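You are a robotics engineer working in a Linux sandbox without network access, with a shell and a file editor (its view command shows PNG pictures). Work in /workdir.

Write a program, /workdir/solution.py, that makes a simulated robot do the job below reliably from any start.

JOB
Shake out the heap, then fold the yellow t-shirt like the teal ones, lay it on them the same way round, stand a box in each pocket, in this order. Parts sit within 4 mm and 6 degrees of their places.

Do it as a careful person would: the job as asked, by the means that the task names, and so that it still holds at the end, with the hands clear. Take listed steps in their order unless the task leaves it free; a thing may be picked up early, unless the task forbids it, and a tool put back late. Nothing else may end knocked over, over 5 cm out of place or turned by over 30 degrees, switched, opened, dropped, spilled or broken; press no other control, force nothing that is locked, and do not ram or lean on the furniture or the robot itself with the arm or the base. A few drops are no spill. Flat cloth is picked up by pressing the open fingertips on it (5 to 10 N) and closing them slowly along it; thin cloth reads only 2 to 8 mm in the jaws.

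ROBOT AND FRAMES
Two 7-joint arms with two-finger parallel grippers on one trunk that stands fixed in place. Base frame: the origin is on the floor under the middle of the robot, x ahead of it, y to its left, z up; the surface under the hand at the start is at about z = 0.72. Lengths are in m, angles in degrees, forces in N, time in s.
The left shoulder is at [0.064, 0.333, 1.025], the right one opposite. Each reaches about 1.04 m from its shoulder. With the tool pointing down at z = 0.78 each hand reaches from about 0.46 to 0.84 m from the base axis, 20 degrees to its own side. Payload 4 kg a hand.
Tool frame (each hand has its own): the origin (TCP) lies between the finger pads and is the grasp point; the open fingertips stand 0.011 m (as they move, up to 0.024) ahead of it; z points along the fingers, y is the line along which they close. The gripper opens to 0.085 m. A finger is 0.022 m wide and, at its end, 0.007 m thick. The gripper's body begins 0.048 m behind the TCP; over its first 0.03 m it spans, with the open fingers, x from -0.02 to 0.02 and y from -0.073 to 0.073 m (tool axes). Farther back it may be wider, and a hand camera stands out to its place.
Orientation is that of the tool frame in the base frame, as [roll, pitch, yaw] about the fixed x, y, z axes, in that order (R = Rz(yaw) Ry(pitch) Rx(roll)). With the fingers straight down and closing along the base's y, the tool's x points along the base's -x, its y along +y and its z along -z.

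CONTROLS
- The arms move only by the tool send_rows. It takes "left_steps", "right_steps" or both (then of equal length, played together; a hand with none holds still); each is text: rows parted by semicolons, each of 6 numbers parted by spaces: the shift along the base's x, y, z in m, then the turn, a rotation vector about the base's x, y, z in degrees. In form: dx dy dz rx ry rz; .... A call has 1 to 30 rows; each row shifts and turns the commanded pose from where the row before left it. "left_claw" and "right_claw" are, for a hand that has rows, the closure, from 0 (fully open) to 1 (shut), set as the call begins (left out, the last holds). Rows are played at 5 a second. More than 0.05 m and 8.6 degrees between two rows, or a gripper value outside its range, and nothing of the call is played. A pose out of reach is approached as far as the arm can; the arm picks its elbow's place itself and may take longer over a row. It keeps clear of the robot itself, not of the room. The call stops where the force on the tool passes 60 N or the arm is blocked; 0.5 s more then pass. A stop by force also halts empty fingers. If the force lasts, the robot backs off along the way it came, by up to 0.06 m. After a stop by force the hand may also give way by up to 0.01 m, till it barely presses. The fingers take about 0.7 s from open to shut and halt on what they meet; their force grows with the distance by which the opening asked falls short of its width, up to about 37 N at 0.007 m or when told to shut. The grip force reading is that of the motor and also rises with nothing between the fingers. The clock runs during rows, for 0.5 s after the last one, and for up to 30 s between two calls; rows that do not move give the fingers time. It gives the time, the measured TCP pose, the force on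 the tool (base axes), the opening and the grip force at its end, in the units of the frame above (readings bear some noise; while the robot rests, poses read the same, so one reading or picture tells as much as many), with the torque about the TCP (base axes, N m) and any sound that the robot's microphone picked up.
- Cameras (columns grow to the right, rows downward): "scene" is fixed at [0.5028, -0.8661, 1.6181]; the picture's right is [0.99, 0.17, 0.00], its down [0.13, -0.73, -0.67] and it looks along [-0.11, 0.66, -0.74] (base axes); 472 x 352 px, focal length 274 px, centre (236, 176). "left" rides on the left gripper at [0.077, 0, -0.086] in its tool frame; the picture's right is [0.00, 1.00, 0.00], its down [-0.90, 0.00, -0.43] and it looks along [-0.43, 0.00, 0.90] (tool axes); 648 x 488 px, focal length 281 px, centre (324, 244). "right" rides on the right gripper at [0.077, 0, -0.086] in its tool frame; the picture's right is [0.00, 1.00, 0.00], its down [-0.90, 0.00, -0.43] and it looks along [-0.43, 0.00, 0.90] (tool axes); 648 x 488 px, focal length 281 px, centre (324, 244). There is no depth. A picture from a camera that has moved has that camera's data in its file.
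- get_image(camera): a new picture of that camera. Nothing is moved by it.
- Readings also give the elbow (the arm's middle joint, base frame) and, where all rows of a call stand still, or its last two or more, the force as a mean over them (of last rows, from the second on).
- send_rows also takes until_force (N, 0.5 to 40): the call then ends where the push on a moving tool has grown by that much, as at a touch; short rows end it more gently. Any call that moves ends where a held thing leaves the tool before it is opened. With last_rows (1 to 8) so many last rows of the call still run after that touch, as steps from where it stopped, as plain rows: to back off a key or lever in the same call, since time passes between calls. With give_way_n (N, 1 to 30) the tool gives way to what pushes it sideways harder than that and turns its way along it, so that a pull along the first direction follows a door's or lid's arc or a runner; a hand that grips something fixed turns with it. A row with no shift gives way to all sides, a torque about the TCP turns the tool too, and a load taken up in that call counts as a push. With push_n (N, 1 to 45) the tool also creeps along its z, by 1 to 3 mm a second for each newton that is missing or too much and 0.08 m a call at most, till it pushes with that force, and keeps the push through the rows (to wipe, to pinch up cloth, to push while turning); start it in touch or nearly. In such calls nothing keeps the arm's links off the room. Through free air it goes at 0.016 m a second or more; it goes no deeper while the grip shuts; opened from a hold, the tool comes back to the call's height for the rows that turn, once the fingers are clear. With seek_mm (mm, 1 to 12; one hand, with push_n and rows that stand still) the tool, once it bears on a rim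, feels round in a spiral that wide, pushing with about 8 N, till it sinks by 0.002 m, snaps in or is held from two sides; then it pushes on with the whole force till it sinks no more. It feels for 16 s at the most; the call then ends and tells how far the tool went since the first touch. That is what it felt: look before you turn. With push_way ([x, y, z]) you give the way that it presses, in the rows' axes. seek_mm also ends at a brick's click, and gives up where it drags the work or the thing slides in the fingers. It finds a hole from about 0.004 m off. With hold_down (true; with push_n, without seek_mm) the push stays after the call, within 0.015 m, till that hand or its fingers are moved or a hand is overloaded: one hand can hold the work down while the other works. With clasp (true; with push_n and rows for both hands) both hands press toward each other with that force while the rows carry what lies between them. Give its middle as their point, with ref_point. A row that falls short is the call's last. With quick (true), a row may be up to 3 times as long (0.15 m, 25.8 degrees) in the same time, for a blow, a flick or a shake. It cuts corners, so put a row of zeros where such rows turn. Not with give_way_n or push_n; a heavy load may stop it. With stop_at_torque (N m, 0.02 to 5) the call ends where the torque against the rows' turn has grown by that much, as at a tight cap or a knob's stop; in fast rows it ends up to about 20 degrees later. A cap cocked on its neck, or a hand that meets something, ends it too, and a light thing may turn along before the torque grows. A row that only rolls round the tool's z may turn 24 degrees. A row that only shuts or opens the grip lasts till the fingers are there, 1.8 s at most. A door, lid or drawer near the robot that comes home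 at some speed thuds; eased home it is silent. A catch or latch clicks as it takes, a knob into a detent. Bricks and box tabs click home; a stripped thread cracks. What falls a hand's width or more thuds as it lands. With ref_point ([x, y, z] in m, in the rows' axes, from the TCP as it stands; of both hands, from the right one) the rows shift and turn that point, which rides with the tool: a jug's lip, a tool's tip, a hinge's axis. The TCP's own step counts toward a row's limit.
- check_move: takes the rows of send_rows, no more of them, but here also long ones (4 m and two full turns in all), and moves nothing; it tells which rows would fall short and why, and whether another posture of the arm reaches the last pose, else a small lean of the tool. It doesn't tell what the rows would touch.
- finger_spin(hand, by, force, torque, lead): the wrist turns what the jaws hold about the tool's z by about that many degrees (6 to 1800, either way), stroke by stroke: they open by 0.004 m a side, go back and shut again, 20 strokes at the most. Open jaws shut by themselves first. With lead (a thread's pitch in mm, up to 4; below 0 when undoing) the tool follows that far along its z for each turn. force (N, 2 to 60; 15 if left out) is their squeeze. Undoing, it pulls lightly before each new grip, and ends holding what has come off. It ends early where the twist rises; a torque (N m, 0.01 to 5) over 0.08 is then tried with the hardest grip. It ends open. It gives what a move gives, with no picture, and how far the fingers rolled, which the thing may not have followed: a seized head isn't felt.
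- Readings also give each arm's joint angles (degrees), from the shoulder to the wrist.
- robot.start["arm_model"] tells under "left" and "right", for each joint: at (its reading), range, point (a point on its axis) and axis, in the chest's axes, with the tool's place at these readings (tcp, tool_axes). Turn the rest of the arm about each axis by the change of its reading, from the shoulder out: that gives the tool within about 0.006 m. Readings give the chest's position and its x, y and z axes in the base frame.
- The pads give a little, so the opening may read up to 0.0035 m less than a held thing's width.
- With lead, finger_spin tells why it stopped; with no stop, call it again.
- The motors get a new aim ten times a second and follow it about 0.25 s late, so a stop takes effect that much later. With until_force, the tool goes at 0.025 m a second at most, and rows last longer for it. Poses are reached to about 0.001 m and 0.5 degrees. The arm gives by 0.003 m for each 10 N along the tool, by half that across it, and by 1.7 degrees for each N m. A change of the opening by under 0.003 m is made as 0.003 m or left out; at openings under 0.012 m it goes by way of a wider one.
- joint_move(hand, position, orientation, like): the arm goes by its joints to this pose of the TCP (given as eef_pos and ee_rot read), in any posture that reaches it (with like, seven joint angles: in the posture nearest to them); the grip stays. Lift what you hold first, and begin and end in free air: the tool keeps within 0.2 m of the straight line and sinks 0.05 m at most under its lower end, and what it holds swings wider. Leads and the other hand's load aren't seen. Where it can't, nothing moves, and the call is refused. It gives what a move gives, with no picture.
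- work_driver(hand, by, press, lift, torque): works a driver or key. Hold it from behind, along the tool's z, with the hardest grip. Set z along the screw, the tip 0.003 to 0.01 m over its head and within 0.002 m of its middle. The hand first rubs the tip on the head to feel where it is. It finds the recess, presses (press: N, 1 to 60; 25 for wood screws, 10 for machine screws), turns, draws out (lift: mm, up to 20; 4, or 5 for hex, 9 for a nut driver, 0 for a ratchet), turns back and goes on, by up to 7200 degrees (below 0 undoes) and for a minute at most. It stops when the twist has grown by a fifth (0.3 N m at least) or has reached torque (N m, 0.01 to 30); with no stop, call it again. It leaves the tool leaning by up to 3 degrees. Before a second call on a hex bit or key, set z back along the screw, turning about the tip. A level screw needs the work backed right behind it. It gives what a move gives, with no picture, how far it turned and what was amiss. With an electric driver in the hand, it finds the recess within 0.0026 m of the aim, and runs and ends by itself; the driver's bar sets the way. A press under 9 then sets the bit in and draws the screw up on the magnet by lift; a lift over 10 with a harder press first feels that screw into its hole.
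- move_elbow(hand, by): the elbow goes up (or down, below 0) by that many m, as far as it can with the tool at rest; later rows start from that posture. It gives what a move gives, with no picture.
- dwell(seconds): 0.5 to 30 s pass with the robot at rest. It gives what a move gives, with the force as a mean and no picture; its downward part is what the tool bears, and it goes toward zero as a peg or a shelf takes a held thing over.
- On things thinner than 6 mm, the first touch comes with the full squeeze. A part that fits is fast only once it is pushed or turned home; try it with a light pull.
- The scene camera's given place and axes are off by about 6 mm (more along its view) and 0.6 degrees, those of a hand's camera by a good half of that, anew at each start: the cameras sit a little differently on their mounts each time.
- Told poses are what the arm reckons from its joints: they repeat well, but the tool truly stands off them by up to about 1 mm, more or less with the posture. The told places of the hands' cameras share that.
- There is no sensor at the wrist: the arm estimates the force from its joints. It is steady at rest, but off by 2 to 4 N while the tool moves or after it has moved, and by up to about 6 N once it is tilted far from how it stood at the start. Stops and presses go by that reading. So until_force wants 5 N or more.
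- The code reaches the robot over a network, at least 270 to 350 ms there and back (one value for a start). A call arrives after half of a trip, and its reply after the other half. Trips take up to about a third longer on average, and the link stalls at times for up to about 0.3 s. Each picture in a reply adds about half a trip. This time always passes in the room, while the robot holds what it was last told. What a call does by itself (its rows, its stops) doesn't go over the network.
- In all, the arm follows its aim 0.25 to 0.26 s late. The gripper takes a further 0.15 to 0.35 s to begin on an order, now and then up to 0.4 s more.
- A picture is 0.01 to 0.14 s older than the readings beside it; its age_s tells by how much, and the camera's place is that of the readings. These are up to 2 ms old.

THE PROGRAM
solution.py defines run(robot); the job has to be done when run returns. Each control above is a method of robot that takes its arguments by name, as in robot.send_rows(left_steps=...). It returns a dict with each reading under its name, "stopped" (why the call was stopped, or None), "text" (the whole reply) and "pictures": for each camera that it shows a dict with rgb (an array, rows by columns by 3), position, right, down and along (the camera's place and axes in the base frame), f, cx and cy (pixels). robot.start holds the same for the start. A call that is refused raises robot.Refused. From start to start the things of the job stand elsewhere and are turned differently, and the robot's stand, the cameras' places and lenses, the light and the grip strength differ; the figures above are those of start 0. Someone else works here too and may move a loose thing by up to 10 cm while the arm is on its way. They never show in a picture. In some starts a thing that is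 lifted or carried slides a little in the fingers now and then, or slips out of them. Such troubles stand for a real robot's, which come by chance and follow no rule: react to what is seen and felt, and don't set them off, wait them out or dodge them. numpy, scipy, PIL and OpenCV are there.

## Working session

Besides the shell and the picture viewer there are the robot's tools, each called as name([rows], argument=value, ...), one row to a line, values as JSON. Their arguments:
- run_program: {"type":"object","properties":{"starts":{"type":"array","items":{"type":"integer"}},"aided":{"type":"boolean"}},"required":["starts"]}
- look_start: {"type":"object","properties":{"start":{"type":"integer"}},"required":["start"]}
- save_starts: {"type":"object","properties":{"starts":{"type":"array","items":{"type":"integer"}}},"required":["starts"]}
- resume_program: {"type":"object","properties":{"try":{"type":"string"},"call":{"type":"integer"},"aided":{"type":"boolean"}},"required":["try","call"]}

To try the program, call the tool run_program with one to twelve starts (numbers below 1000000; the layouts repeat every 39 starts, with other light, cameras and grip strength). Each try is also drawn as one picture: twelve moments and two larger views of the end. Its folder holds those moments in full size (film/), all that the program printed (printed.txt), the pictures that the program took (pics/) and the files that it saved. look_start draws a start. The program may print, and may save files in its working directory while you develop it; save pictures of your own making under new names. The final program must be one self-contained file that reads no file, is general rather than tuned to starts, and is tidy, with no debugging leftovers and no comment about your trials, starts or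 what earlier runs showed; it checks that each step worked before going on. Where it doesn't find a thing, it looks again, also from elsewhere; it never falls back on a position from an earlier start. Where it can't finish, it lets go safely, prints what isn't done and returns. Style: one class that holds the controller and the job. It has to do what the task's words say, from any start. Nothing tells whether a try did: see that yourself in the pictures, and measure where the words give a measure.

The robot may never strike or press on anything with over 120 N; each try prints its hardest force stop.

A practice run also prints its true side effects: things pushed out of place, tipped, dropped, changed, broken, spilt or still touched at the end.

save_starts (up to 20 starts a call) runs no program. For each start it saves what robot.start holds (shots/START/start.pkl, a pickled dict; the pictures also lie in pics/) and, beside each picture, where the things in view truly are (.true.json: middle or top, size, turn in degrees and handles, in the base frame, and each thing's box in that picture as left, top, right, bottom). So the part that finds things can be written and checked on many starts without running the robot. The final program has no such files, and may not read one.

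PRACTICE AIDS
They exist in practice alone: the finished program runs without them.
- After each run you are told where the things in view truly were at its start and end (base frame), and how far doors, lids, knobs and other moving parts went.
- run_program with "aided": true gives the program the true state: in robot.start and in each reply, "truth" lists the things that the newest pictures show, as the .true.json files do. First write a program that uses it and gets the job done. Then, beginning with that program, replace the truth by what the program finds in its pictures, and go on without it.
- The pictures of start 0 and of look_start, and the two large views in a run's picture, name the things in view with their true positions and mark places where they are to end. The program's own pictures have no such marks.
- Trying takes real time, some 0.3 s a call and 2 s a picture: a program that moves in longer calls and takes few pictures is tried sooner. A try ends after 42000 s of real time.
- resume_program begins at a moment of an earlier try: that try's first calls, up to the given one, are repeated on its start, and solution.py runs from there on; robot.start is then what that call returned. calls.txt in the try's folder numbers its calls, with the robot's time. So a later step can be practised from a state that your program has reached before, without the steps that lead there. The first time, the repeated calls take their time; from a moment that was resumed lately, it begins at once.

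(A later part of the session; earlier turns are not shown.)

```bash
cd /workdir/dev; cat src/a_core.py
```

```text
"""Shake out and fold the yellow t-shirt, lay it on the teal pile, stand a box in each pocket."""
from types import SimpleNamespace

import cv2
import numpy as np
from scipy import ndimage
from scipy.optimize import least_squares
from scipy.spatial.transform import Rotation

HANDS = ("left", "right")
SIDE = {"left": 1, "right": -1}
OTHER = {"left": "right", "right": "left"}
X, Y, Z = np.eye(3)
TABLE = 0.72

# The robot
SHOULDER = {h: np.array([0.062, 0.332 * SIDE[h], 1.025]) for h in HANDS}
UPPER_ARM, FOREARM, WRIST = 0.4208, 0.3143, 0.3095
CAMERA = np.array([0.077, 0.0, -0.086])
MAX_OPENING = 0.085
TIP = 0.022                 # from the TCP to the ends of nearly shut fingers
CLEAR_ROWS = 285            # below this row a hand camera sees its own fingers

# The shirt
BODY_HALF_WIDTH, BODY_LENGTH = 0.16, 0.44
NECK_LINE = np.array([(0, -0.011), (0.025, -0.009), (0.051, 0), (0.094, -0.024), (0.131, -0.04)])
FOLD_LINE = 0.101           # from the shirt's middle to where its sides are turned over
PILE_TOP = TABLE + 0.046

# The boxes (width, depth, height) and the block of pockets (across it, toward the pile)
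BOX, BOX_ROUNDING = np.array([0.048, 0.034, 0.062]), 0.001
POCKET, BLOCK = np.array([0.0506, 0.0365, 0]), np.array([0.25, 0.12, 0])
POCKETS = np.array([(0.04, 0.057, 0), (-0.04, 0.057, 0), (0.08, 0, 0), (0, 0, 0), (-0.08, 0, 0)])
BLOCK_MIDDLE = np.array([0, 0.028, 0])
POCKET_DEPTH, POCKET_RIM = 0.022, TABLE + 0.026
SEATED_TOP = POCKET_RIM - POCKET_DEPTH + BOX[2]
CARRY_HEIGHT = TABLE + 0.16
SQUEEZE = 0.0045            # by this much the jaws are asked to close on a box, which is easily crushed


class Job:
    """The controller of both arms, the seeing, and the steps of the job."""

    class Failed(Exception):
        """A step did not do what it should."""

    def __init__(self, robot):
        self.robot = robot
        self.now = dict(robot.start)
        self.pile = self.collar = self.block = self.first_block = None
        self.gripping = False
        self.chance = np.random.default_rng(0)
        self.mount = {"left": np.zeros(6), "right": np.zeros(6), "scene": np.zeros(6)}

    # ------------------------------------------------------------------ geometry

    @staticmethod
    def way(azimuth):
        return np.array([np.cos(np.radians(azimuth)), np.sin(np.radians(azimuth)), 0.0])

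    @staticmethod
    def azimuth(v):
        return np.degrees(np.arctan2(v[1], v[0]))

    @staticmethod
    def unit(v):
        return v / np.linalg.norm(v)

    @staticmethod
    def wrap(angle, period=360):
        return (angle + period / 2) % period - period / 2

    @staticmethod
    def at(point, z):
        return np.array([point[0], point[1], z])

    @staticmethod
    def slant(toward, angle):
        """The direction that leans from straight down toward a level direction."""
        return np.sin(np.radians(angle)) * toward - np.cos(np.radians(angle)) * Z

    @staticmethod
    def frame(angles):
        """Tool axes for (yaw, tilt, lean). The jaws close along yaw + 90 degrees; tilt lifts
        that line out of the level, and lean swings the fingertips about it, toward yaw."""
        return Rotation.from_euler("ZXY", np.asarray(angles) * [1, 1, -1], degrees=True).as_matrix() * [-1, 1, -1]

    @staticmethod
    def as_pose(tcp, axes):
        """The TCP and the tool's axes as x, y, z, yaw, tilt, lean."""
        angles = np.arctan2([-axes[0, 1], axes[2, 1], -axes[2, 0]], [axes[1, 1], np.hypot(*axes[:2, 1]), -axes[2, 2]])
        return np.r_[tcp, np.degrees(angles)]

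    @staticmethod
    def finger_drop(axes, opening):
        """How far the lowest corner of the fingertips lies under the TCP."""
        ahead = 0.0235 - 0.0125 * (opening / MAX_OPENING) ** 2.6
        return -axes[..., 2, 2] * ahead + abs(axes[..., 2, 0]) * 0.011 + abs(axes[..., 2, 1]) * (opening / 2 + 0.004)

    @staticmethod
    def posture(hand, tcp, axes):
        """Shoulder-to-wrist distance, wrist bend and wrist roll with the elbow up."""
        def dot(a, b):
            return (a * b).sum(-1, keepdims=True)

        along = axes[..., 2]
        arm = tcp - WRIST * along - SHOULDER[hand]
        distance = np.linalg.norm(arm, axis=-1, keepdims=True)
        out = arm / distance
        up = Z - out * out[..., 2:]
        up /= np.linalg.norm(up, axis=-1, keepdims=True) + 1e-9
        span = np.clip(distance, 0.15, UPPER_ARM + FOREARM - 1e-4)
        foot = (UPPER_ARM ** 2 - FOREARM ** 2 + span ** 2) / (2 * span)
        fore = (out * (span - foot) - up * np.sqrt(UPPER_ARM ** 2 - foot ** 2)) / FOREARM
        bend = np.degrees(np.arccos(np.clip(dot(fore, along), -1, 1)))
        roll = np.degrees(np.arctan2(-dot(fore, axes[..., 1]), dot(fore, axes[..., 0])))
        return distance[..., 0], bend[..., 0], roll[..., 0]

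    def strain(self, hand, tcp, axes):
        """Zero where the arm reaches the pose with room to spare, clear of the table, of the
        robot's trunk and of the tall things that stand behind the tray and to its right."""
        distance, bend, roll = self.posture(hand, tcp, axes)
        camera, wrist = tcp + axes @ CAMERA, tcp - WRIST * axes[..., 2]
        excess = [1000 * (distance - 0.708), 1000 * (0.262 - distance), 3 * (bend - 108), abs(roll) - 160,
                  1000 * (TABLE + 0.052 - camera[..., 2]), 1000 * np.minimum(0.24 - wrist[..., 0], 1.2 - wrist[..., 2])]
        if self.pile is not None:
            for point in (camera, wrist):
                excess.append(1000 * ((point - self.pile - [0.165, 0.3, 0.06]) * [1, -1, 1]).min(-1))
                excess.append(1000 * (self.pile[1] - 0.44 - point[..., 1]))
        return sum(np.maximum(e, 0) for e in excess)

    def fit(self, hand, place, wish, yaw, level=False):
        """The pose with the fingertips at place that leans from the wished finger direction no more than
        the arm's reach demands, and its cost. With level, the jaws keep the wish's own tilt if they can."""
        tilt, lean = (g.ravel() for g in np.meshgrid(np.arange(-60, 61, 3.0), np.arange(-66, 67, 3.0)))
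        angles = np.c_[np.full_like(tilt, yaw), tilt, lean]
        axes = self.frame(angles)
        tcp = place - TIP * axes[..., 2]
        tcp[:, 2] = place[2] + self.finger_drop(axes, 0)
        cost = np.degrees(np.arccos(np.clip(axes[..., 2] @ self.unit(wish), -1, 1))) + 100 * self.strain(hand, tcp, axes)
        if level:
            cost += 30 * abs(tilt - 3 * round(np.degrees(np.arcsin(self.unit(wish) @ self.way(yaw + 90))) / 3))
        k = np.argmin(cost)
        return np.r_[tcp[k], angles[k]], cost[k] + 0.05 * abs(self.posture(hand, tcp[k], axes[k])[2])

    def plan(self, hand, points, closing, slack=0, camera=None):
        """Poses that take the fingertips through points of (place, wished finger direction[, turn]).
        The jaws close along the azimuth `closing`, give or take `slack`; `camera` is its better side."""
        options = []
        for offset in np.arange(-slack, slack + 1, 15.0):
            for yaw in (closing + offset - 90, closing + offset + 90):
                poses, costs = zip(*(self.fit(hand, place, wish, yaw + sum(turn), level=i == 0)
                                     for i, (place, wish, *turn) in enumerate(points)))
                wrong_side = camera is not None and self.way(yaw) @ camera > 0
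                between = np.linspace(poses[:-1] or poses, poses[1:] or poses, 6)
                strain = self.strain(hand, between[..., :3], self.frame(between[..., 3:].reshape(-1, 3)).reshape(6, -1, 3, 3))
                options.append((np.mean(costs) + 2 * strain.max() + 0.5 * abs(offset) + 100 * wrong_side, list(poses)))
        return min(options, key=lambda option: option[0])[1]

    def view_pose(self, hand, target, distance, slope=12):
        """The pose from which the hand's camera sees the target in the clear part of its picture."""
        options = []
        for more in range(-18, 40, 3):
            heading = self.azimuth(target - SHOULDER[hand]) * np.clip(more / 9, 0, 1)
            angles = np.array([heading + 180, 0, -(slope + more + 10)])
            axes = self.frame(angles)
            tcp = target - distance * self.slant(self.way(heading), slope + more) - axes @ CAMERA
            options.append((100 * self.strain(hand, tcp, axes) + abs(more), np.r_[tcp, angles]))
        return min(options, key=lambda option: option[0])[1]

    # ------------------------------------------------------------------ moving

    def pose(self, hand):
        """The hand's pose as x, y, z, yaw, tilt, lean."""
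        axes = Rotation.from_euler("xyz", self.now[hand + "_ee_rot"], degrees=True).as_matrix()
        return self.as_pose(self.now[hand + "_eef_pos"], axes)

    def shifted(self, hand, shift):
        return self.pose(hand) + np.r_[shift, 0, 0, 0]

    def eased(self, hand, shift):
        """The shifted pose, leaning a little where the arm would otherwise run out of reach."""
        pose = self.shifted(hand, shift)
        axes = self.frame(pose[3:])
        if self.strain(hand, pose[:3], axes) < 8:
            return pose
        place = self.at(pose[:3] + TIP * axes[:, 2], pose[2] - self.finger_drop(axes, 0))
        return self.fit(hand, place, axes[:, 2], pose[3])[0]

    def fingertips(self, hand):
        pose = self.pose(hand)
        return pose[:3] + TIP * self.frame(pose[3:])[:, 2]

    def gap(self, hand):
        return self.now[hand + "_finger_gap"]

    def unwound(self, hand, pose):
        """The same pose with its yaw within the wrist's one turn."""
        pose = np.array(pose, float)
        wrist = pose[:3] - WRIST * self.frame(pose[3:])[:, 2]
        neutral = 180 + np.clip(self.azimuth(wrist - SHOULDER[hand]), -100, 100)
        pose[3] = neutral + self.wrap(pose[3] - neutral)
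        return pose

    def send(self, rows, openings=None, **options):
        """Plays rows of any number. Returns why they were stopped, or None."""
        claws = {h + "_claw": float(np.clip(1 - w / MAX_OPENING, 0, 1)) for h, w in (openings or {}).items()}
        for first in range(0, len(next(iter(rows.values()))), 30):
            steps = {h + "_steps": ";".join(" ".join(f"{v:.5f}" for v in row) for row in r[first:first + 30])
                     for h, r in rows.items()}
            self.now.update(self.robot.send_rows(**steps, **claws, **options))
            if self.now["stopped"]:
                break
        return self.now["stopped"]

    def move(self, ways, openings=None, step=0.045, rest=0, **options):
        """Takes the hands through their lists of poses together, in straight lines."""
        tracks = {h: [self.unwound(h, self.pose(h))] for h in ways}
        for goals in zip(*ways.values()):
            legs = {h: (tracks[h][-1], self.unwound(h, goal)) for h, goal in zip(ways, goals)}
            count = int(max(max(np.linalg.norm((b - a)[:3]) / step, self.turn_bound(b - a) / 8.2)
                            for a, b in legs.values())) + 1
            for h, (a, b) in legs.items():
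                tracks[h] += [a + (b - a) * (i + 1) / count for i in range(count)]
        rows = {}
        for h, track in tracks.items():
            track = np.array(track + track[-1:] * rest)
            turned = Rotation.from_matrix(self.frame(track[:, 3:]))
            rows[h] = np.c_[np.diff(track[:, :3], axis=0), (turned[1:] * turned[:-1].inv()).as_rotvec(degrees=True)]
        return self.send(rows, openings, **options)

    @staticmethod
    def turn_bound(change):
        """No turn that changes yaw, tilt and lean by this much is larger."""
        yaw, tilt, lean = abs(change[3:])
        return np.hypot(tilt, yaw + lean)

    def go(self, ways, openings=None, **options):
        """A move that has to get through."""
        stopped = self.move(ways, openings, **options)
        if stopped:
            raise self.Failed(f"a move was stopped: {stopped}")

    def jaws(self, openings, rows=1):
        self.send({h: np.zeros((rows, 6)) for h in openings}, openings)

    def swing_to(self, hand, pose):
        """Goes to a pose by the joints, ending with the elbow up and the wrist unwound."""
        axes = self.frame(pose[3:])
        _, bend, roll = self.posture(hand, pose[:3], axes)
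        heading = self.azimuth(pose[:3] - WRIST * axes[:, 2] - SHOULDER[hand])
        like = [-SIDE[hand] * heading, 35, 0, 80, 0, bend, SIDE[hand] * roll]
        try:
            self.now.update(self.robot.joint_move(
                hand=hand, position=pose[:3].tolist(), like=[float(v) for v in like],
                orientation=Rotation.from_matrix(axes).as_euler("xyz", degrees=True).tolist()))
        except self.robot.Refused:
            self.go({hand: [pose]})

    def stand(self, poses):
        """Takes empty hands to poses in free air, and puts right a wrist or an elbow that has turned over."""
        self.move({h: [pose] for h, pose in poses.items()}, dict.fromkeys(poses, MAX_OPENING))
        for h, pose in poses.items():
            joints = self.wrap(np.array(self.now[h + "_joint angles"]))
            if max(abs(joints[[2, 4]])) > 60 or joints[5] < 0 or np.linalg.norm((self.pose(h) - pose)[:3]) > 0.02:
                print("reset", h, joints.round())
                self.swing_to(h, pose)

    # ------------------------------------------------------------------ seeing

    def picture(self, camera):
        """A new picture, with its colours measured against the pale table."""
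        picture = SimpleNamespace(**self.robot.get_image(camera=camera)["pictures"][camera])
        return self.remounted(self.balanced(picture), self.mount[camera])

    @staticmethod
    def balanced(picture):
        for name in ("position", "right", "down", "along"):
            setattr(picture, name, np.array(getattr(picture, name), float))
        colour = cv2.GaussianBlur(np.asarray(picture.rgb, np.float32), (0, 0), 0.7) + 4
        sample = colour[:CLEAR_ROWS:4, ::4].reshape(-1, 3)
        pale = (sample.max(1) < 1.35 * sample.min(1)) & (sample.mean(1) >= np.percentile(sample.mean(1), 60))
        picture.colour = colour / np.median(sample[pale] if pale.any() else sample, axis=0)
        red, green, blue = cv2.split(picture.colour)
        redness = np.maximum(red - green - 0.5 * abs(green - blue), 0)
        orange = ndimage.binary_fill_holes(redness > 0.1)
        inner = ndimage.binary_erosion(orange, iterations=2)
        border = ndimage.distance_transform_edt(inner, return_distances=False, return_indices=True)
        picture.unprinted = np.where(inner, ndimage.maximum_filter(redness, 3)[tuple(border)], redness)
        picture.brightness, picture.redness, picture.orange = green, redness, np.float32(orange)
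        picture.glare = np.float32((green > 1.12) | (colour[..., 0] > 252))
        return picture

    @staticmethod
    def remounted(picture, change):
        """The picture with its camera shifted (m) and turned (rad) in its own axes."""
        axes = np.c_[picture.right, picture.down, picture.along]
        moved = SimpleNamespace(**vars(picture))
        moved.position = picture.position + axes @ change[:3]
        moved.right, moved.down, moved.along = (axes @ Rotation.from_rotvec(change[3:]).as_matrix()).T
        return moved

    @staticmethod
    def project(picture, points):
        """Columns and rows at which points appear."""
        ray = points - picture.position
        depth = np.maximum(ray @ picture.along, 1e-3)
        return np.stack([ray @ picture.right / depth * picture.f + picture.cx - 0.5,
                         ray @ picture.down / depth * picture.f + picture.cy - 0.5], -1)

    def sample(self, picture, points):
        """The colours at a grid of points; black outside the picture."""
        pixels = self.project(picture, points).astype(np.float32)
        return cv2.remap(picture.colour, pixels[..., 0], pixels[..., 1], cv2.INTER_LINEAR)

    def top_view(self, picture, centre, half, cell=0.002):
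        """The picture as seen from straight above, on the level of centre: (points, colours)."""
        ticks = np.arange(-half, half, cell)
        points = centre + ticks[:, None, None] * X + ticks[None, :, None] * Y
        return points, self.sample(picture, points)

    @staticmethod
    def is_yellow(c):
        return (c[..., 2] < 0.62 * c[..., 1]) & (c[..., 0] > 1.03 * c[..., 1]) & (c[..., 0] < 1.45 * c[..., 1])

    @staticmethod
    def is_teal(c):
        return (c[..., 0] < 0.62 * c[..., 1]) & (abs(c[..., 2] - 1.05 * c[..., 1]) < 0.13 * c[..., 1])

    def patch(self, picture, test, centre, half=0.5, least=0.008):
        """The largest patch of a colour on the level of centre, or None."""
        cell = 0.002
        points, colour = self.top_view(picture, centre, half, cell)
        mask = ndimage.binary_opening(ndimage.binary_closing(test(colour), iterations=2), iterations=1)
        labels, count = ndimage.label(ndimage.binary_fill_holes(mask))
        if count == 0:
            return None
        mask = labels == 1 + np.argmax(np.bincount(labels.ravel())[1:])
        if mask.sum() * cell ** 2 < least:
            return None
        rim = cv2.findContours(mask.astype(np.uint8), cv2.RETR_EXTERNAL, cv2.CHAIN_APPROX_NONE)[0][0][:, 0]
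        outline = self.resampled(points[rim[:, 1], rim[:, 0]], cell)
        pixels = self.project(picture, outline)
        whole = pixels.min() > 5 and pixels[:, 0].max() < 2 * picture.cx - 5 and pixels[:, 1].max() < CLEAR_ROWS + 5
        return SimpleNamespace(points=points[mask], colour=colour[mask], outline=outline, whole=whole,
                               centre=points[mask].mean(0), area=mask.sum() * cell ** 2)

    @staticmethod
    def resampled(outline, spacing):
        """A closed outline, smoothed, anticlockwise, with evenly spaced points."""
        outline = ndimage.gaussian_filter1d(outline, 1.0, axis=0, mode="wrap")
        if np.cross(outline, np.roll(outline, -1, axis=0))[:, 2].sum() < 0:
            outline = outline[::-1]
        closed = np.vstack([outline, outline[:1]])
        run = np.r_[0, np.cumsum(np.linalg.norm(np.diff(closed, axis=0), axis=1))]
        ticks = np.arange(0, run[-1], spacing)
        return np.stack([np.interp(ticks, run, closed[:, k]) for k in range(3)], -1)

    @staticmethod
    def corners(patch, arm=0.024, bluntest=140):
        """The outline's outward corners: where, how sharp, and which way is inward."""
        outline, k = patch.outline, int(arm / 0.002)
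        back, ahead = np.roll(outline, k, axis=0) - outline, np.roll(outline, -k, axis=0) - outline
        angle = np.degrees(np.arctan2(np.cross(ahead, back)[:, 2], (ahead * back).sum(1))) % 360
        peaks = (angle <= ndimage.minimum_filter1d(angle, 2 * k + 1, mode="wrap")) & (angle < bluntest)
        inward = (back + ahead) / (np.linalg.norm(back + ahead, axis=1, keepdims=True) + 1e-9)
        return [SimpleNamespace(index=i, place=outline[i], angle=angle[i], inward=inward[i])
                for i in np.flatnonzero(peaks)]

    def find_hem(self, shirt):
        """The shirt's frame from its hem, a straight edge between two straight sides, or None."""
        outline = shirt.outline
        rolled = np.vstack([outline] * 3)
        best = None
        candidates = self.corners(shirt, arm=0.04, bluntest=135)
        for a in candidates:
            for b in candidates:
                run = (b.index - a.index) % len(outline)
                if not 0.22 < np.linalg.norm(b.place - a.place) < 0.345 or run > 190:
                    continue
                i, j = a.index + len(outline), a.index + len(outline) + run
                edges = [self.fit_line(e) for e in (rolled[i - 90:i - 25], rolled[i + 20:j - 20], rolled[j + 25:j + 90])]
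                first, hem, second = edges
                if max(abs(first.way @ hem.way), abs(second.way @ hem.way)) > 0.4 or first.way @ second.way > -0.93:
                    continue
                ends = [self.crossing(first, hem), self.crossing(second, hem)]
                missing = [np.linalg.norm(outline - end, axis=1).min() for end in ends]
                rough = max(e.rough for e in edges)
                width = np.linalg.norm(ends[1] - ends[0])
                if rough < 0.008 and 0.265 < width < 0.35 and (best is None or rough < best.rough):
                    up = self.unit(second.way - first.way)
                    best = SimpleNamespace(ends=ends, missing=missing, rough=rough, width=width, up=up,
                                           across=np.cross(Z, up), origin=(ends[0] + ends[1]) / 2,
                                           skew=abs(up @ hem.way))
        return best

    def find_neck(self, shirt):
        """The shirt's frame from its neckline, a hollow between two sloping shoulders, or None."""
        tips, count = self.corners(shirt, arm=0.016, bluntest=155), len(shirt.outline)
        necks = []
        for a, b in zip(tips, tips[1:] + tips[:1]):
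            run = (b.index - a.index) % count
            if not 0.082 < np.linalg.norm(b.place - a.place) < 0.118 or run > 64:
                continue
            across = self.unit(b.place - a.place)
            neck = SimpleNamespace(origin=(a.place + b.place) / 2, across=across, up=np.cross(across, Z),
                                   line=shirt.outline[(a.index + np.arange(-70, run + 71)) % count])
            u, v = self.local(neck.line[50:-50], neck)
            misfit = v - np.interp(abs(u), *NECK_LINE.T)
            neck.rough = np.std(misfit - np.polyfit(u, misfit, 1)[0] * u)
            if neck.rough < 0.006 and v[len(v) // 2] < -0.004 and abs(self.local(shirt.centre, neck)[0]) < 0.05:
                necks.append(neck)
        return min(necks, key=lambda n: n.rough, default=None)

    @staticmethod
    def fit_line(points):
        middle = points.mean(0)
        way = np.linalg.svd(points - middle, full_matrices=False)[2][0]
        way = way * np.sign(way @ (points[-1] - points[0]))
        return SimpleNamespace(middle=middle, way=way, rough=abs((points - middle) @ np.cross(Z, way)).max())

    @staticmethod
    def crossing(a, b):
        normal = np.cross(Z, b.way)
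        return a.middle + a.way * ((b.middle - a.middle) @ normal) / (a.way @ normal)

    @staticmethod
    def local(points, frame):
        """Points as (across, up) in the shirt's frame."""
        return (points - frame.origin) @ frame.across, (points - frame.origin) @ frame.up

    def body_cover(self, shirt, hem):
        """The share of a flat shirt's body that the patch covers, on its poorer side."""
        u, v = self.local(shirt.points, hem)
        inside = (abs(u) < 0.15) & (v > 0.01) & (v < np.minimum(0.41, 0.44 - 0.4 * abs(u)))
        whole = 0.075 * 0.40 + 0.075 * 0.385
        return min((inside & (u * side > 0)).sum() for side in (1, -1)) * 0.002 ** 2 / whole

    def print_share(self, shirt, frame, low, high):
        """The share of a band down the shirt's middle that is printed rather than plain."""
        u, v = self.local(shirt.points, frame)
        band = shirt.colour[(abs(u) < 0.06) & (v > low) & (v < high)]
        if len(band) == 0:
            return 0.0
        blueness = band[:, 2] / band[:, 1]
        return float(np.mean(blueness > np.median(blueness) + 0.1))
```

```bash
cd /workdir/dev; cat src/b_cloth.py
```

```text
    # ------------------------------------------------------------------ looking about

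    def see_pile(self, near, distance):
        """The teal pile's middle, length, width and collar direction, or None."""
        self.stand({"right": self.view_pose("right", near, distance, 6)})
        pile = self.patch(self.picture("right"), self.is_teal, self.at(near, PILE_TOP - 0.008), half=0.6, least=0.02)
        if not (pile and pile.whole):
            return None
        middle, sizes, angle = cv2.minAreaRect(pile.outline[:, :2].astype(np.float32))
        up = self.way(angle if sizes[0] > sizes[1] else angle + 90)
        badge = pile.points[pile.colour[:, 0] > pile.colour[:, 1]]
        crease = badge.mean(0) - pile.centre if len(badge) > 30 else -X
        return SimpleNamespace(middle=self.at(middle, PILE_TOP), up=-np.sign(up @ crease) * up,
                               length=max(sizes), width=min(sizes))

    def survey(self):
        """Finds the pile, and from it the clear table on its left where the shirt is worked."""
        spots = [self.at(spot, TABLE) for spot in ((0.52, -0.33), (0.65, -0.3), (0.42, -0.3), (0.55, -0.1), (0.55, -0.55))]
        self.swing_to("left", self.view_pose("left", np.array([0.62, 0.35, TABLE]), 0.6))
        self.swing_to("right", self.view_pose("right", spots[0], 0.6, 6))
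        pile = next(filter(None, (self.see_pile(spot, 0.6) for spot in spots)), None)
        if pile is None:
            raise self.Failed("the teal pile is not to be seen")
        self.pile, self.collar = pile.middle, pile.up
        front = self.pile[0] - 0.255
        self.near = float(np.clip(0.31, front + 0.005, front + 0.04))
        self.area = np.array([self.near + BODY_LENGTH / 2, self.pile[1] + 0.45, TABLE])

    def parked(self, hand):
        if hand == "right":
            return self.view_pose(hand, self.pile, 0.42, 6)
        place = np.array([0.42, self.area[1] + 0.42, 1.05])
        return self.plan(hand, [(place, -Z)], self.azimuth(place - SHOULDER[hand]) + 90)[0]

    def see_shirt(self):
        """The shirt from above. Looks where it should be, then round about, and centres it."""
        spots = [self.area + shift for shift in (0 * X, 0.15 * X + 0.25 * Y, -0.1 * X + 0.25 * Y, -0.25 * Y)]
        for _ in range(7):
            spot = spots.pop(0)
            self.stand({"left": self.view_pose("left", spot, 0.58), "right": self.parked("right")})
            shirt = self.patch(self.picture("left"), self.is_yellow, spot + 0.003 * Z, half=0.7)
            if shirt and shirt.whole and np.linalg.norm(shirt.centre - spot) < 0.16:
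                return shirt
            if shirt:
                spots.insert(0, self.at(shirt.centre, TABLE))
            if not spots:
                break
        raise self.Failed("the yellow shirt is not to be seen")

    # ------------------------------------------------------------------ handling cloth

    def pinch(self, plans, inward, opening=0.035, level=TABLE):
        """Presses the open fingertips on the cloth at each plan's first pose and shuts them."""
        hands = list(plans)
        for attempt in range(3):
            ways = {}
            for h in hands:
                pose = plans[h][0] + np.r_[0.006 * attempt * inward[h], 0, 0, 0]
                pose[2] = level + 0.0015 - 0.0008 * attempt + self.finger_drop(self.frame(pose[3:]), opening)
                ways[h] = [pose + np.r_[height * Z, 0, 0, 0] for height in (0.02 if attempt else 0.08, 0.01, 0.003, 0)]
            if attempt:
                self.jaws(dict.fromkeys(hands, opening))
            self.go(ways, dict.fromkeys(hands, opening))
            self.note("press")
            self.jaws(dict.fromkeys(hands, 0))
            self.move({h: [self.shifted(h, 0.012 * Z)] for h in hands}, rest=1)
            self.note("pinched")
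            hands = [h for h in hands if not self.holds(h)]
            if not hands:
                return
        raise self.Failed("the fingers did not catch the cloth")

    def holds(self, hand):
        return 0.0011 < self.gap(hand) < 0.028

    def carry(self, ways, **options):
        self.go(ways, **options)
        if not all(self.holds(h) for h in ways):
            raise self.Failed("the cloth slipped from the fingers")

    def release(self, strokes, opening=0.03, rise=0.004):
        """Opens, strokes each edge down the given way, and rises."""
        self.jaws(dict.fromkeys(strokes, opening))
        self.go({h: [self.eased(h, stroke + rise * Z), self.eased(h, stroke + 0.06 * Z),
                     self.eased(h, stroke + 0.13 * Z - 0.04 * X * (self.pose(h)[0] > self.pile[0]))]
                 for h, stroke in strokes.items()}, step=0.03)

    def shake(self, hands):
        """Flicks what hangs from the hands up and down, and lets it come to rest."""
        flick = [[-0.04, 0, 0.08], [0, 0, 0], [0.04, 0, -0.08], [0, 0, 0]]
        rows = np.pad(np.array(flick * 2 + [[0, 0, 0]] * 3, float), ((0, 0), (0, 3)))
        if self.send(dict.fromkeys(hands, rows), quick=True) or not all(self.holds(h) for h in hands):
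            raise self.Failed("the cloth slipped from the fingers")

    def stretch(self):
        """Draws the hands apart till the cloth between them is taut."""
        self.move({h: [self.shifted(h, 0.03 * SIDE[h] * Y)] for h in HANDS}, step=0.005, until_force=5)
        self.note("stretch")
        self.carry({h: [self.shifted(h, -0.003 * SIDE[h] * Y)] for h in HANDS})

    def hang_and_drag(self, tip):
        """Lifts the shirt by one tip, shakes it, and draws it out leftward along the table."""
        middle = self.area
        grasp = self.at(tip.place + 0.022 * tip.inward, TABLE)
        hand = "left" if grasp[1] > self.area[1] - 0.12 else "right"
        line = [(-0.23, 1.23), (-0.20, 1.15), (0.15, 0.80), (0.225, TABLE + 0.015)]
        points = [(grasp, -Z), (self.at(0.75 * grasp + 0.25 * middle, 1.05), -Z), (self.at(middle - 0.04 * X, 1.33), -Z)]
        points += [(self.at(middle + y * Y, z), -Z) for y, z in line]
        plan = self.plan(hand, points, self.azimuth(tip.inward) + 90, slack=45)
        if hand == "right":
            self.stand({"left": self.parked("left")})
        self.pinch({hand: plan}, {hand: tip.inward})
        self.carry({hand: [plan[1], plan[2] + np.r_[0.04, 0, -0.08, 0, 0, 0]]})
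        self.shake([hand])
        self.carry({hand: plan[3:]}, step=0.04)
        self.release({hand: 0.01 * Y})

    def hang(self, grasps, height):
        """Lifts the shirt by two (place, inward) grasps at the table's near side, stretches it and shakes it."""
        grasps = dict(zip(HANDS, sorted(grasps, key=lambda grasp: -grasp[0][1])))
        left, right = (grasps[h][0] for h in HANDS)
        span = np.linalg.norm(left - right) - 0.01
        turn = np.clip(90 - self.azimuth(left - right), -60, 60)
        line = [((left + right)[0] / 4 + self.near / 2, 0.65 * height), (self.near - 0.02, height)]
        plans = {}
        for h in HANDS:
            points = [(np.array([x, self.area[1] + SIDE[h] * span / 2, TABLE + z]), -Z, turn) for x, z in line]
            plans[h] = self.plan(h, [(self.at(grasps[h][0], TABLE), -Z)] + points, -turn, slack=30, camera=SIDE[h] * Y)
        self.pinch(plans, {h: grasps[h][1] for h in HANDS})
        self.carry({h: plans[h][1:] for h in HANDS})
        self.stretch()
        self.shake(HANDS)
        self.note("hanging")

    def lay(self, line, step=0.04):
        """Takes both hands along a line of (x from the near side, height over the table)."""
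        self.carry({h: [self.fit(h, np.array([self.near + x, self.fingertips(h)[1], TABLE + z]), -Z, self.pose(h)[3])[0]
                        for x, z in line] for h in HANDS}, step=step)

    # ------------------------------------------------------------------ shaking out

    def best_tip(self, shirt, frame, face_up, laid):
        """The tip to lift the shirt by: the wearer's left sleeve if that can be told, else one of
        the two ends that it was laid by, else a sharp corner that sticks out, rather a far one."""
        tips = self.corners(shirt) or self.corners(shirt, bluntest=179)
        if frame:
            way = 0.4 * frame.up + (-frame.across if face_up else frame.across)
        elif laid:
            way = self.chance.choice([1, -1]) * Y + 0.2 * X
        else:
            return max(tips, key=lambda t: np.linalg.norm(t.place - shirt.centre) + 0.12 * t.place[0]
                       - 0.0004 * max(t.angle, 80))
        return max(tips, key=lambda t: t.place @ way)

    def lay_by_sleeves(self, shirt):
        """Hangs the drawn-out shirt by its two ends and lays it down away from the robot. The hands
        back up as they land, so that the collar, which hangs over, comes to lie outward."""
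        tips = self.corners(shirt)
        first = max(tips, key=lambda t: t.place[1])
        second = max(tips, key=lambda t: np.linalg.norm(t.place - first.place) - 0.27 * t.place[0])
        self.hang([(t.place + 0.02 * t.inward, t.inward) for t in (first, second)], 0.40)
        self.lay([(-0.06, 0.33), (0.17, 0.11), (0.24, 0.09)])
        self.lay([(0.24, 0.085), (0.235, 0.06), (0.205, 0.012), (0.25, 0.012)], step=0.025)
        self.release(dict.fromkeys(HANDS, 0 * X))

    def draw_by_shoulders(self, shirt, neck):
        """Draws the shoulders away from the hem, low over the table, till no pleat is left."""
        body = shirt.points[shirt.points[:, 0] < shirt.points[:, 0].min() + 0.15]
        x = max(body[:, 0].min(), self.near - 0.01) + BODY_LENGTH - 0.045
        plans, inward = {}, {}
        for h, i in zip(HANDS, (len(neck.line) - 33, 32)):
            inward[h] = np.cross(Z, self.unit(neck.line[i + 8] - neck.line[i - 8]))
            grasp = self.at(neck.line[i] + 0.016 * inward[h], TABLE)
            goal = np.array([x, body[:, 1].mean() + 0.113 * SIDE[h], TABLE])
            points = [(grasp, -Z), (0.7 * grasp + 0.3 * goal + 0.035 * Z, -Z), (0.1 * grasp + 0.9 * goal + 0.025 * Z, -Z),
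                      (goal + 0.012 * Z, self.slant(-X, 15))]
            plans[h] = self.plan(h, points, 0, slack=30, camera=SIDE[h] * Y)
        self.pinch(plans, inward)
        self.carry({h: plans[h][1:] for h in HANDS}, step=0.025)
        self.note("drawn")
        self.release(dict.fromkeys(HANDS, 0.025 * X))

    def lies_flat(self, shirt, hem, neck):
        """Whether the whole body lies open and square, with both sleeves out."""
        across, length = self.local(neck.origin, hem)
        reach = self.local(shirt.outline, hem)[0] - across
        self.note(f"flat across={across:.3f} length={length:.3f} reach={reach.min():.3f} {reach.max():.3f}")
        return (self.body_cover(shirt, hem) > 0.94 and max(hem.missing) < 0.02 and hem.skew < 0.1
                and abs(across) < 0.03 and length > 0.405 and min(reach.max(), -reach.min()) > 0.2)

    def shake_out(self):
        """Works the shirt till it lies flat on its face, collar away. Returns it, and its frame."""
        done = [None]
        for _ in range(self.v.get("turns", 14)):
            shirt = self.see_shirt()
            hem = self.find_hem(shirt)
            neck = self.find_neck(shirt) if shirt.area > 0.055 else None
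            face_up = (hem and self.print_share(shirt, hem, 0.15, 0.35) > 0.02
                       or neck and self.print_share(shirt, neck, -0.24, -0.08) > 0.02)
            spread = neck and neck.up[0] > 0.8 and not face_up
            self.note(f"state last={done[-1]} area={shirt.area:.3f} up={face_up} " + (f"neck={neck.rough:.4f} " if neck else "") + (
                f"miss={np.round(hem.missing, 3)} rough={hem.rough:.3f} w={hem.width:.3f} skew={hem.skew:.2f} "
                f"cover={self.body_cover(shirt, hem):.3f}" if hem else ""))
            if spread and hem and self.lies_flat(shirt, hem, neck):
                up = self.unit(neck.origin - hem.origin)
                return shirt, SimpleNamespace(origin=hem.origin, up=up, across=np.cross(Z, up))
            try:
                if spread and done[-2:] != ["draw", "draw"]:
                    self.draw_by_shoulders(shirt, neck)
                    done.append("draw")
                elif done[-1] == "drag" and len(self.corners(shirt)) > 1:
                    self.lay_by_sleeves(shirt)
                    done.append("lay")
                else:
                    self.hang_and_drag(self.best_tip(shirt, hem or neck, face_up, done[-1] == "lay"))
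                    done.append("drag")
            except self.Failed as trouble:
                print(trouble)
                self.let_go()
                done.append(None)
        raise self.Failed("the shirt would not lie flat")

    def let_go(self):
        """Lowers whatever cloth is still held onto the clear table, opens and rises."""
        holding = [h for h in HANDS if self.holds(h)]
        empty = [h for h in HANDS if h not in holding]
        if empty:
            self.move({h: [self.eased(h, 0.05 * Z), self.parked(h)] for h in empty})
        if holding:
            middle = np.mean([self.fingertips(h) for h in holding], axis=0)
            if middle[2] > TABLE + 0.08:
                shift = self.at(self.area - middle, 0)
                self.move({h: [self.eased(h, shift), self.eased(h, shift + (TABLE + 0.08 - middle[2]) * Z)]
                           for h in holding})
            self.jaws(dict.fromkeys(holding, 0.04))
            self.move({h: [self.eased(h, 0.12 * Z)] for h in holding})

    # ------------------------------------------------------------------ folding

    def arc(self, grasp, landing, height, lean, side_lean=0 * X):
        """Fingertip points that turn a flap over from grasp to landing."""
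        back = self.unit(self.at(grasp - landing, 0))
        points = []
        for share in np.linspace(0, 1, 9):
            place = grasp + (landing - grasp) * (1 - np.cos(np.pi * share)) / 2 + height * np.sin(np.pi * share) * Z
            points.append((place, self.unit(self.slant(back, lean * share) + side_lean)))
        return points

    def edge(self, shirt, frame, side, v, band=0.012):
        """How far the outline reaches to one side at the height v."""
        us, vs = self.local(shirt.outline, frame)
        there = abs(vs - v) < band
        if not there.any():
            raise self.Failed("the shirt is not where it was")
        return (side * us[there]).max()

    def fold_side(self, shirt, frame, side):
        """Turns one side over by its hem corner and its sleeve. Returns the shirt as it then lies."""
        outward = side * frame.across
        us, vs = self.local(shirt.outline, frame)
        below, opening, low, stroke = self.v["sleeve"]
        sleeve = min(vs[np.argmax(side * us + 0.35 * vs - 9 * (vs < 0.22))] - below, 0.35)
        spots = []
        for v, lands in ((0.028, 0.012), (sleeve, low + 0.004 * (side < 0))):
            u = self.edge(shirt, frame, side, v, 0.004) - 0.4 * opening
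            base = self.at(frame.origin + v * frame.up, TABLE)
            spots.append(self.arc(base + u * outward, base + (2 * FOLD_LINE - u + 0.35 * opening) * outward + lands * Z,
                                  0.75 * (u - FOLD_LINE), 45))
        spots.sort(key=lambda points: -points[0][0][0])
        far = "left" if outward[1] > 0 else "right"
        plans = {h: self.plan(h, points, self.azimuth(outward), slack=45, camera=X)
                 for h, points in zip((far, OTHER[far]), spots)}
        self.pinch(plans, dict.fromkeys(plans, -outward), opening)
        self.carry({h: plan[1:] for h, plan in plans.items()})
        self.release(dict.fromkeys(plans, -stroke * outward))
        shirt = self.see_shirt()
        self.profile(shirt, frame)
        edges = np.array([self.edge(shirt, frame, side, v) for v in np.arange(0.03, 0.38, 0.03)])
        if abs(edges - FOLD_LINE + 0.005).max() > 0.03:
            raise self.Failed("the side did not fold straight")
        return shirt

    def end(self, shirt, frame, sign, u, band=0.012):
        """How far the outline reaches toward the collar (sign 1) or the hem (-1), at u across."""
        us, vs = self.local(shirt.outline, frame)
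        there = abs(us - u) < band
        if not there.any():
            raise self.Failed("the shirt is not where it was")
        return sign * (sign * vs[there]).max()

    def profile(self, shirt, frame):
        us, vs = self.local(shirt.outline, frame)
        ticks = np.arange(vs.min() + 0.02, vs.max() - 0.01, 0.045)
        self.note(f"v {vs.min():.3f} {vs.max():.3f} u+ {[int(1000 * self.edge(shirt, frame, 1, v)) for v in ticks]} u- {[int(1000 * self.edge(shirt, frame, -1, v)) for v in ticks]}")

    def fold_half(self, shirt, frame):
        """Turns the hem end over till it lies just short of the shoulders. Returns the shirt as it then lies."""
        tips = self.end(shirt, frame, 1, 0, 0.08)
        middle = (self.edge(shirt, frame, 1, tips - 0.06) - self.edge(shirt, frame, -1, tips - 0.06)) / 2
        corners = {side: side * (self.edge(shirt, frame, side, 0.03) - 0.018) for side in (1, -1)}
        plans = {}
        for h in HANDS:
            side = SIDE[h] * np.sign(frame.across[1])
            v = self.end(shirt, frame, -1, corners[side], 0.004) + 0.014
            grasp = self.at(frame.origin + corners[side] * frame.across + v * frame.up, TABLE)
            landing = (frame.origin + (middle + (corners[side] - corners[-side]) / 2) * frame.across
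                       + (tips - self.v["hem_short"]) * frame.up)
            points = self.arc(grasp, self.at(landing, TABLE + 0.028), 0.125, 30, -0.2 * SIDE[h] * Y)
            plans[h] = self.plan(h, points, self.azimuth(frame.up), slack=15, camera=SIDE[h] * Y)
        self.pinch(plans, dict.fromkeys(plans, frame.up), opening=0.04, level=TABLE + 0.001)
        self.carry({h: plan[1:] for h, plan in plans.items()})
        self.release(dict.fromkeys(HANDS, 0.02 * frame.up), rise=0.012)
        shirt = self.see_shirt()
        self.profile(shirt, frame)
        return shirt

    def fold(self, shirt, frame):
        self.profile(shirt, frame)
        for side in (1, -1):
            shirt = self.fold_side(shirt, frame, side)
        shirt = self.fold_half(shirt, frame)
        packet = self.rectangle(shirt, frame.up)
        self.note(f"packet {packet}")
        if not (0.195 < packet.length < 0.255 and 0.16 < packet.width < 0.215 and packet.filled > 0.82):
            raise self.Failed("the shirt did not fold neatly")
        return shirt, packet

    def rectangle(self, patch, up):
        """The smallest rectangle round a patch, as a frame at its middle that points about the way of up."""
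        middle, sizes, angle = cv2.minAreaRect(patch.outline[:, :2].astype(np.float32))
        quarters = round((self.azimuth(up) - angle) / 90)
        up = self.way(angle + 90 * quarters)
        return SimpleNamespace(origin=self.at(middle, patch.centre[2]), up=up, across=np.cross(Z, up), length=sizes[quarters % 2],
                               width=sizes[1 - quarters % 2], filled=patch.area / np.prod(sizes))

    def turn_round(self, packet):
        """Presses the open fingertips on the folded shirt and turns it on the table, collar toward the robot."""
        turn = self.wrap(self.azimuth(-self.collar) - self.azimuth(packet.up))
        start = self.at(packet.origin, TABLE)
        end = np.array([self.near + 0.16, np.clip(0, self.pile[1] + 0.33, self.area[1]), TABLE])
        hand = "left" if start[1] > 0 else "right"
        options = []
        for way in (turn, turn - 360 * np.sign(turn)):
            for yaw in range(0, 360, 15):
                poses = [np.r_[start + (end - start) * share, yaw + way * share, 0, 0] for share in np.linspace(0, 1, 7)]
                poses = np.array([self.unwound(hand, pose) for pose in poses])
                roll = self.posture(hand, poses[:, :3], self.frame(poses[:, 3:]))[2]
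                options.append((abs(way) + abs(roll).max() + 999 * (abs(np.diff(poses[:, 3])).max() > 90), poses))
        poses = min(options, key=lambda option: option[0])[1]
        poses[:, 2] += self.finger_drop(self.frame(poses[0, 3:]), MAX_OPENING)
        self.stand({OTHER[hand]: self.parked(OTHER[hand]), hand: poses[0] + np.r_[0.1 * Z, 0, 0, 0]})
        self.go({hand: [poses[0] + np.r_[height * Z, 0, 0, 0] for height in (0.03, self.v["spin_z"])]}, step=0.02)
        self.note(f"spin {self.now[hand + '_wrist_force']}")
        self.go({hand: list(poses[1:] + np.r_[self.v["spin_z"] * Z, 0, 0, 0])})
        self.note(f"spun {self.now[hand + '_wrist_force']}")
        self.go({hand: [self.eased(hand, 0.12 * Z)]})
        shirt = self.see_shirt()
        packet = self.rectangle(shirt, -self.collar)
        self.note(f"packet {packet}")
        return shirt, packet

    def lay_on_pile(self, shirt, packet):
        """Lifts the folded shirt by both shoulders, all layers together, and lays it out over the pile
        from the crease, so that its front comes to lie on top."""
        pile = self.see_pile(self.pile, 0.42)
        self.note(f"pile {pile}")
        opening, inset, low, stroke, rise, short = self.v["lay"]
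        flip = np.sign(packet.up @ pile.up)
        turn = self.wrap(self.azimuth(pile.up) - self.azimuth(packet.up), 180)
        crease = self.end(shirt, packet, -1, 0, 0.06)
        level = packet.length / 2 - 0.06
        middle = (self.edge(shirt, packet, 1, level) - self.edge(shirt, packet, -1, level)) / 2
        shoulders = {side: self.end(shirt, packet, 1, middle + side * 0.074, 0.003) for side in (1, -1)}
        self.note(f"shoulders {shoulders} {middle:.3f} {crease:.3f}")
        plans = {}
        for h in HANDS:
            side = SIDE[h] * flip
            u, v = side * 0.07, shoulders[side] - inset
            hang = v - opening / 2 - crease
            grasp = self.at(packet.origin + (middle + u) * packet.across + v * packet.up, TABLE)
            foot = pile.middle - pile.up * packet.length / 2 + flip * u * np.cross(Z, pile.up)
            splay = -0.1 * SIDE[h] * Y
            final = self.slant(-SIDE[h] * Y, 25) - 0.5 * pile.up
            line = [(-short, hang + 0.06, splay - Z), (-short, hang + 0.012, splay - Z), (0.5 * hang - short, 0.66 * hang, final - Z),
                    (0.85 * hang - short, 0.3 * hang, final), (hang, low, final)]
            points = [(grasp, splay - Z), (grasp - 0.3 * hang * packet.up + 0.6 * hang * Z, splay - Z),
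                      (self.at(grasp - 0.6 * hang * packet.up, PILE_TOP + hang + 0.06), splay - Z)]
            points += [(foot + x * pile.up + z * Z, wish, turn) for x, z, wish in line]
            plans[h] = self.plan(h, points, self.azimuth(packet.up) - 15 * SIDE[h], slack=30, camera=SIDE[h] * Y)
        self.pinch(plans, dict.fromkeys(HANDS, -packet.up), opening=opening, level=TABLE + 0.002)
        self.carry({h: plans[h][1:4] for h in HANDS}, step=0.035, rest=4)
        self.picture("scene")
        self.carry({h: plans[h][4:] for h in HANDS}, step=0.025)
        self.note("laid")
        self.picture("scene")
        self.release(dict.fromkeys(HANDS, stroke * pile.up), opening=opening, rise=rise)
        self.stand({"left": self.parked("left")})
        self.show(pile)

    def show(self, pile):
        self.stand({"right": self.view_pose("right", self.pile, 0.42, 6)})
        patch = self.patch(self.picture("right"), self.is_yellow, self.pile + 0.015 * Z, half=0.4)
        r = self.rectangle(patch, pile.up)
        self.note(f"on pile {((r.origin - pile.middle) * 1e3).round()} turn {self.azimuth(r.up):.0f} {r.length:.3f} {r.width:.3f} {r.filled:.2f}")
        self.go({"left": [self.fit("left", self.pile + [0, 0.24, 0.06], self.slant(-Y, 63), 90)[0]]})
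        self.picture("left")
        self.go({"left": [self.parked("left")]})
```

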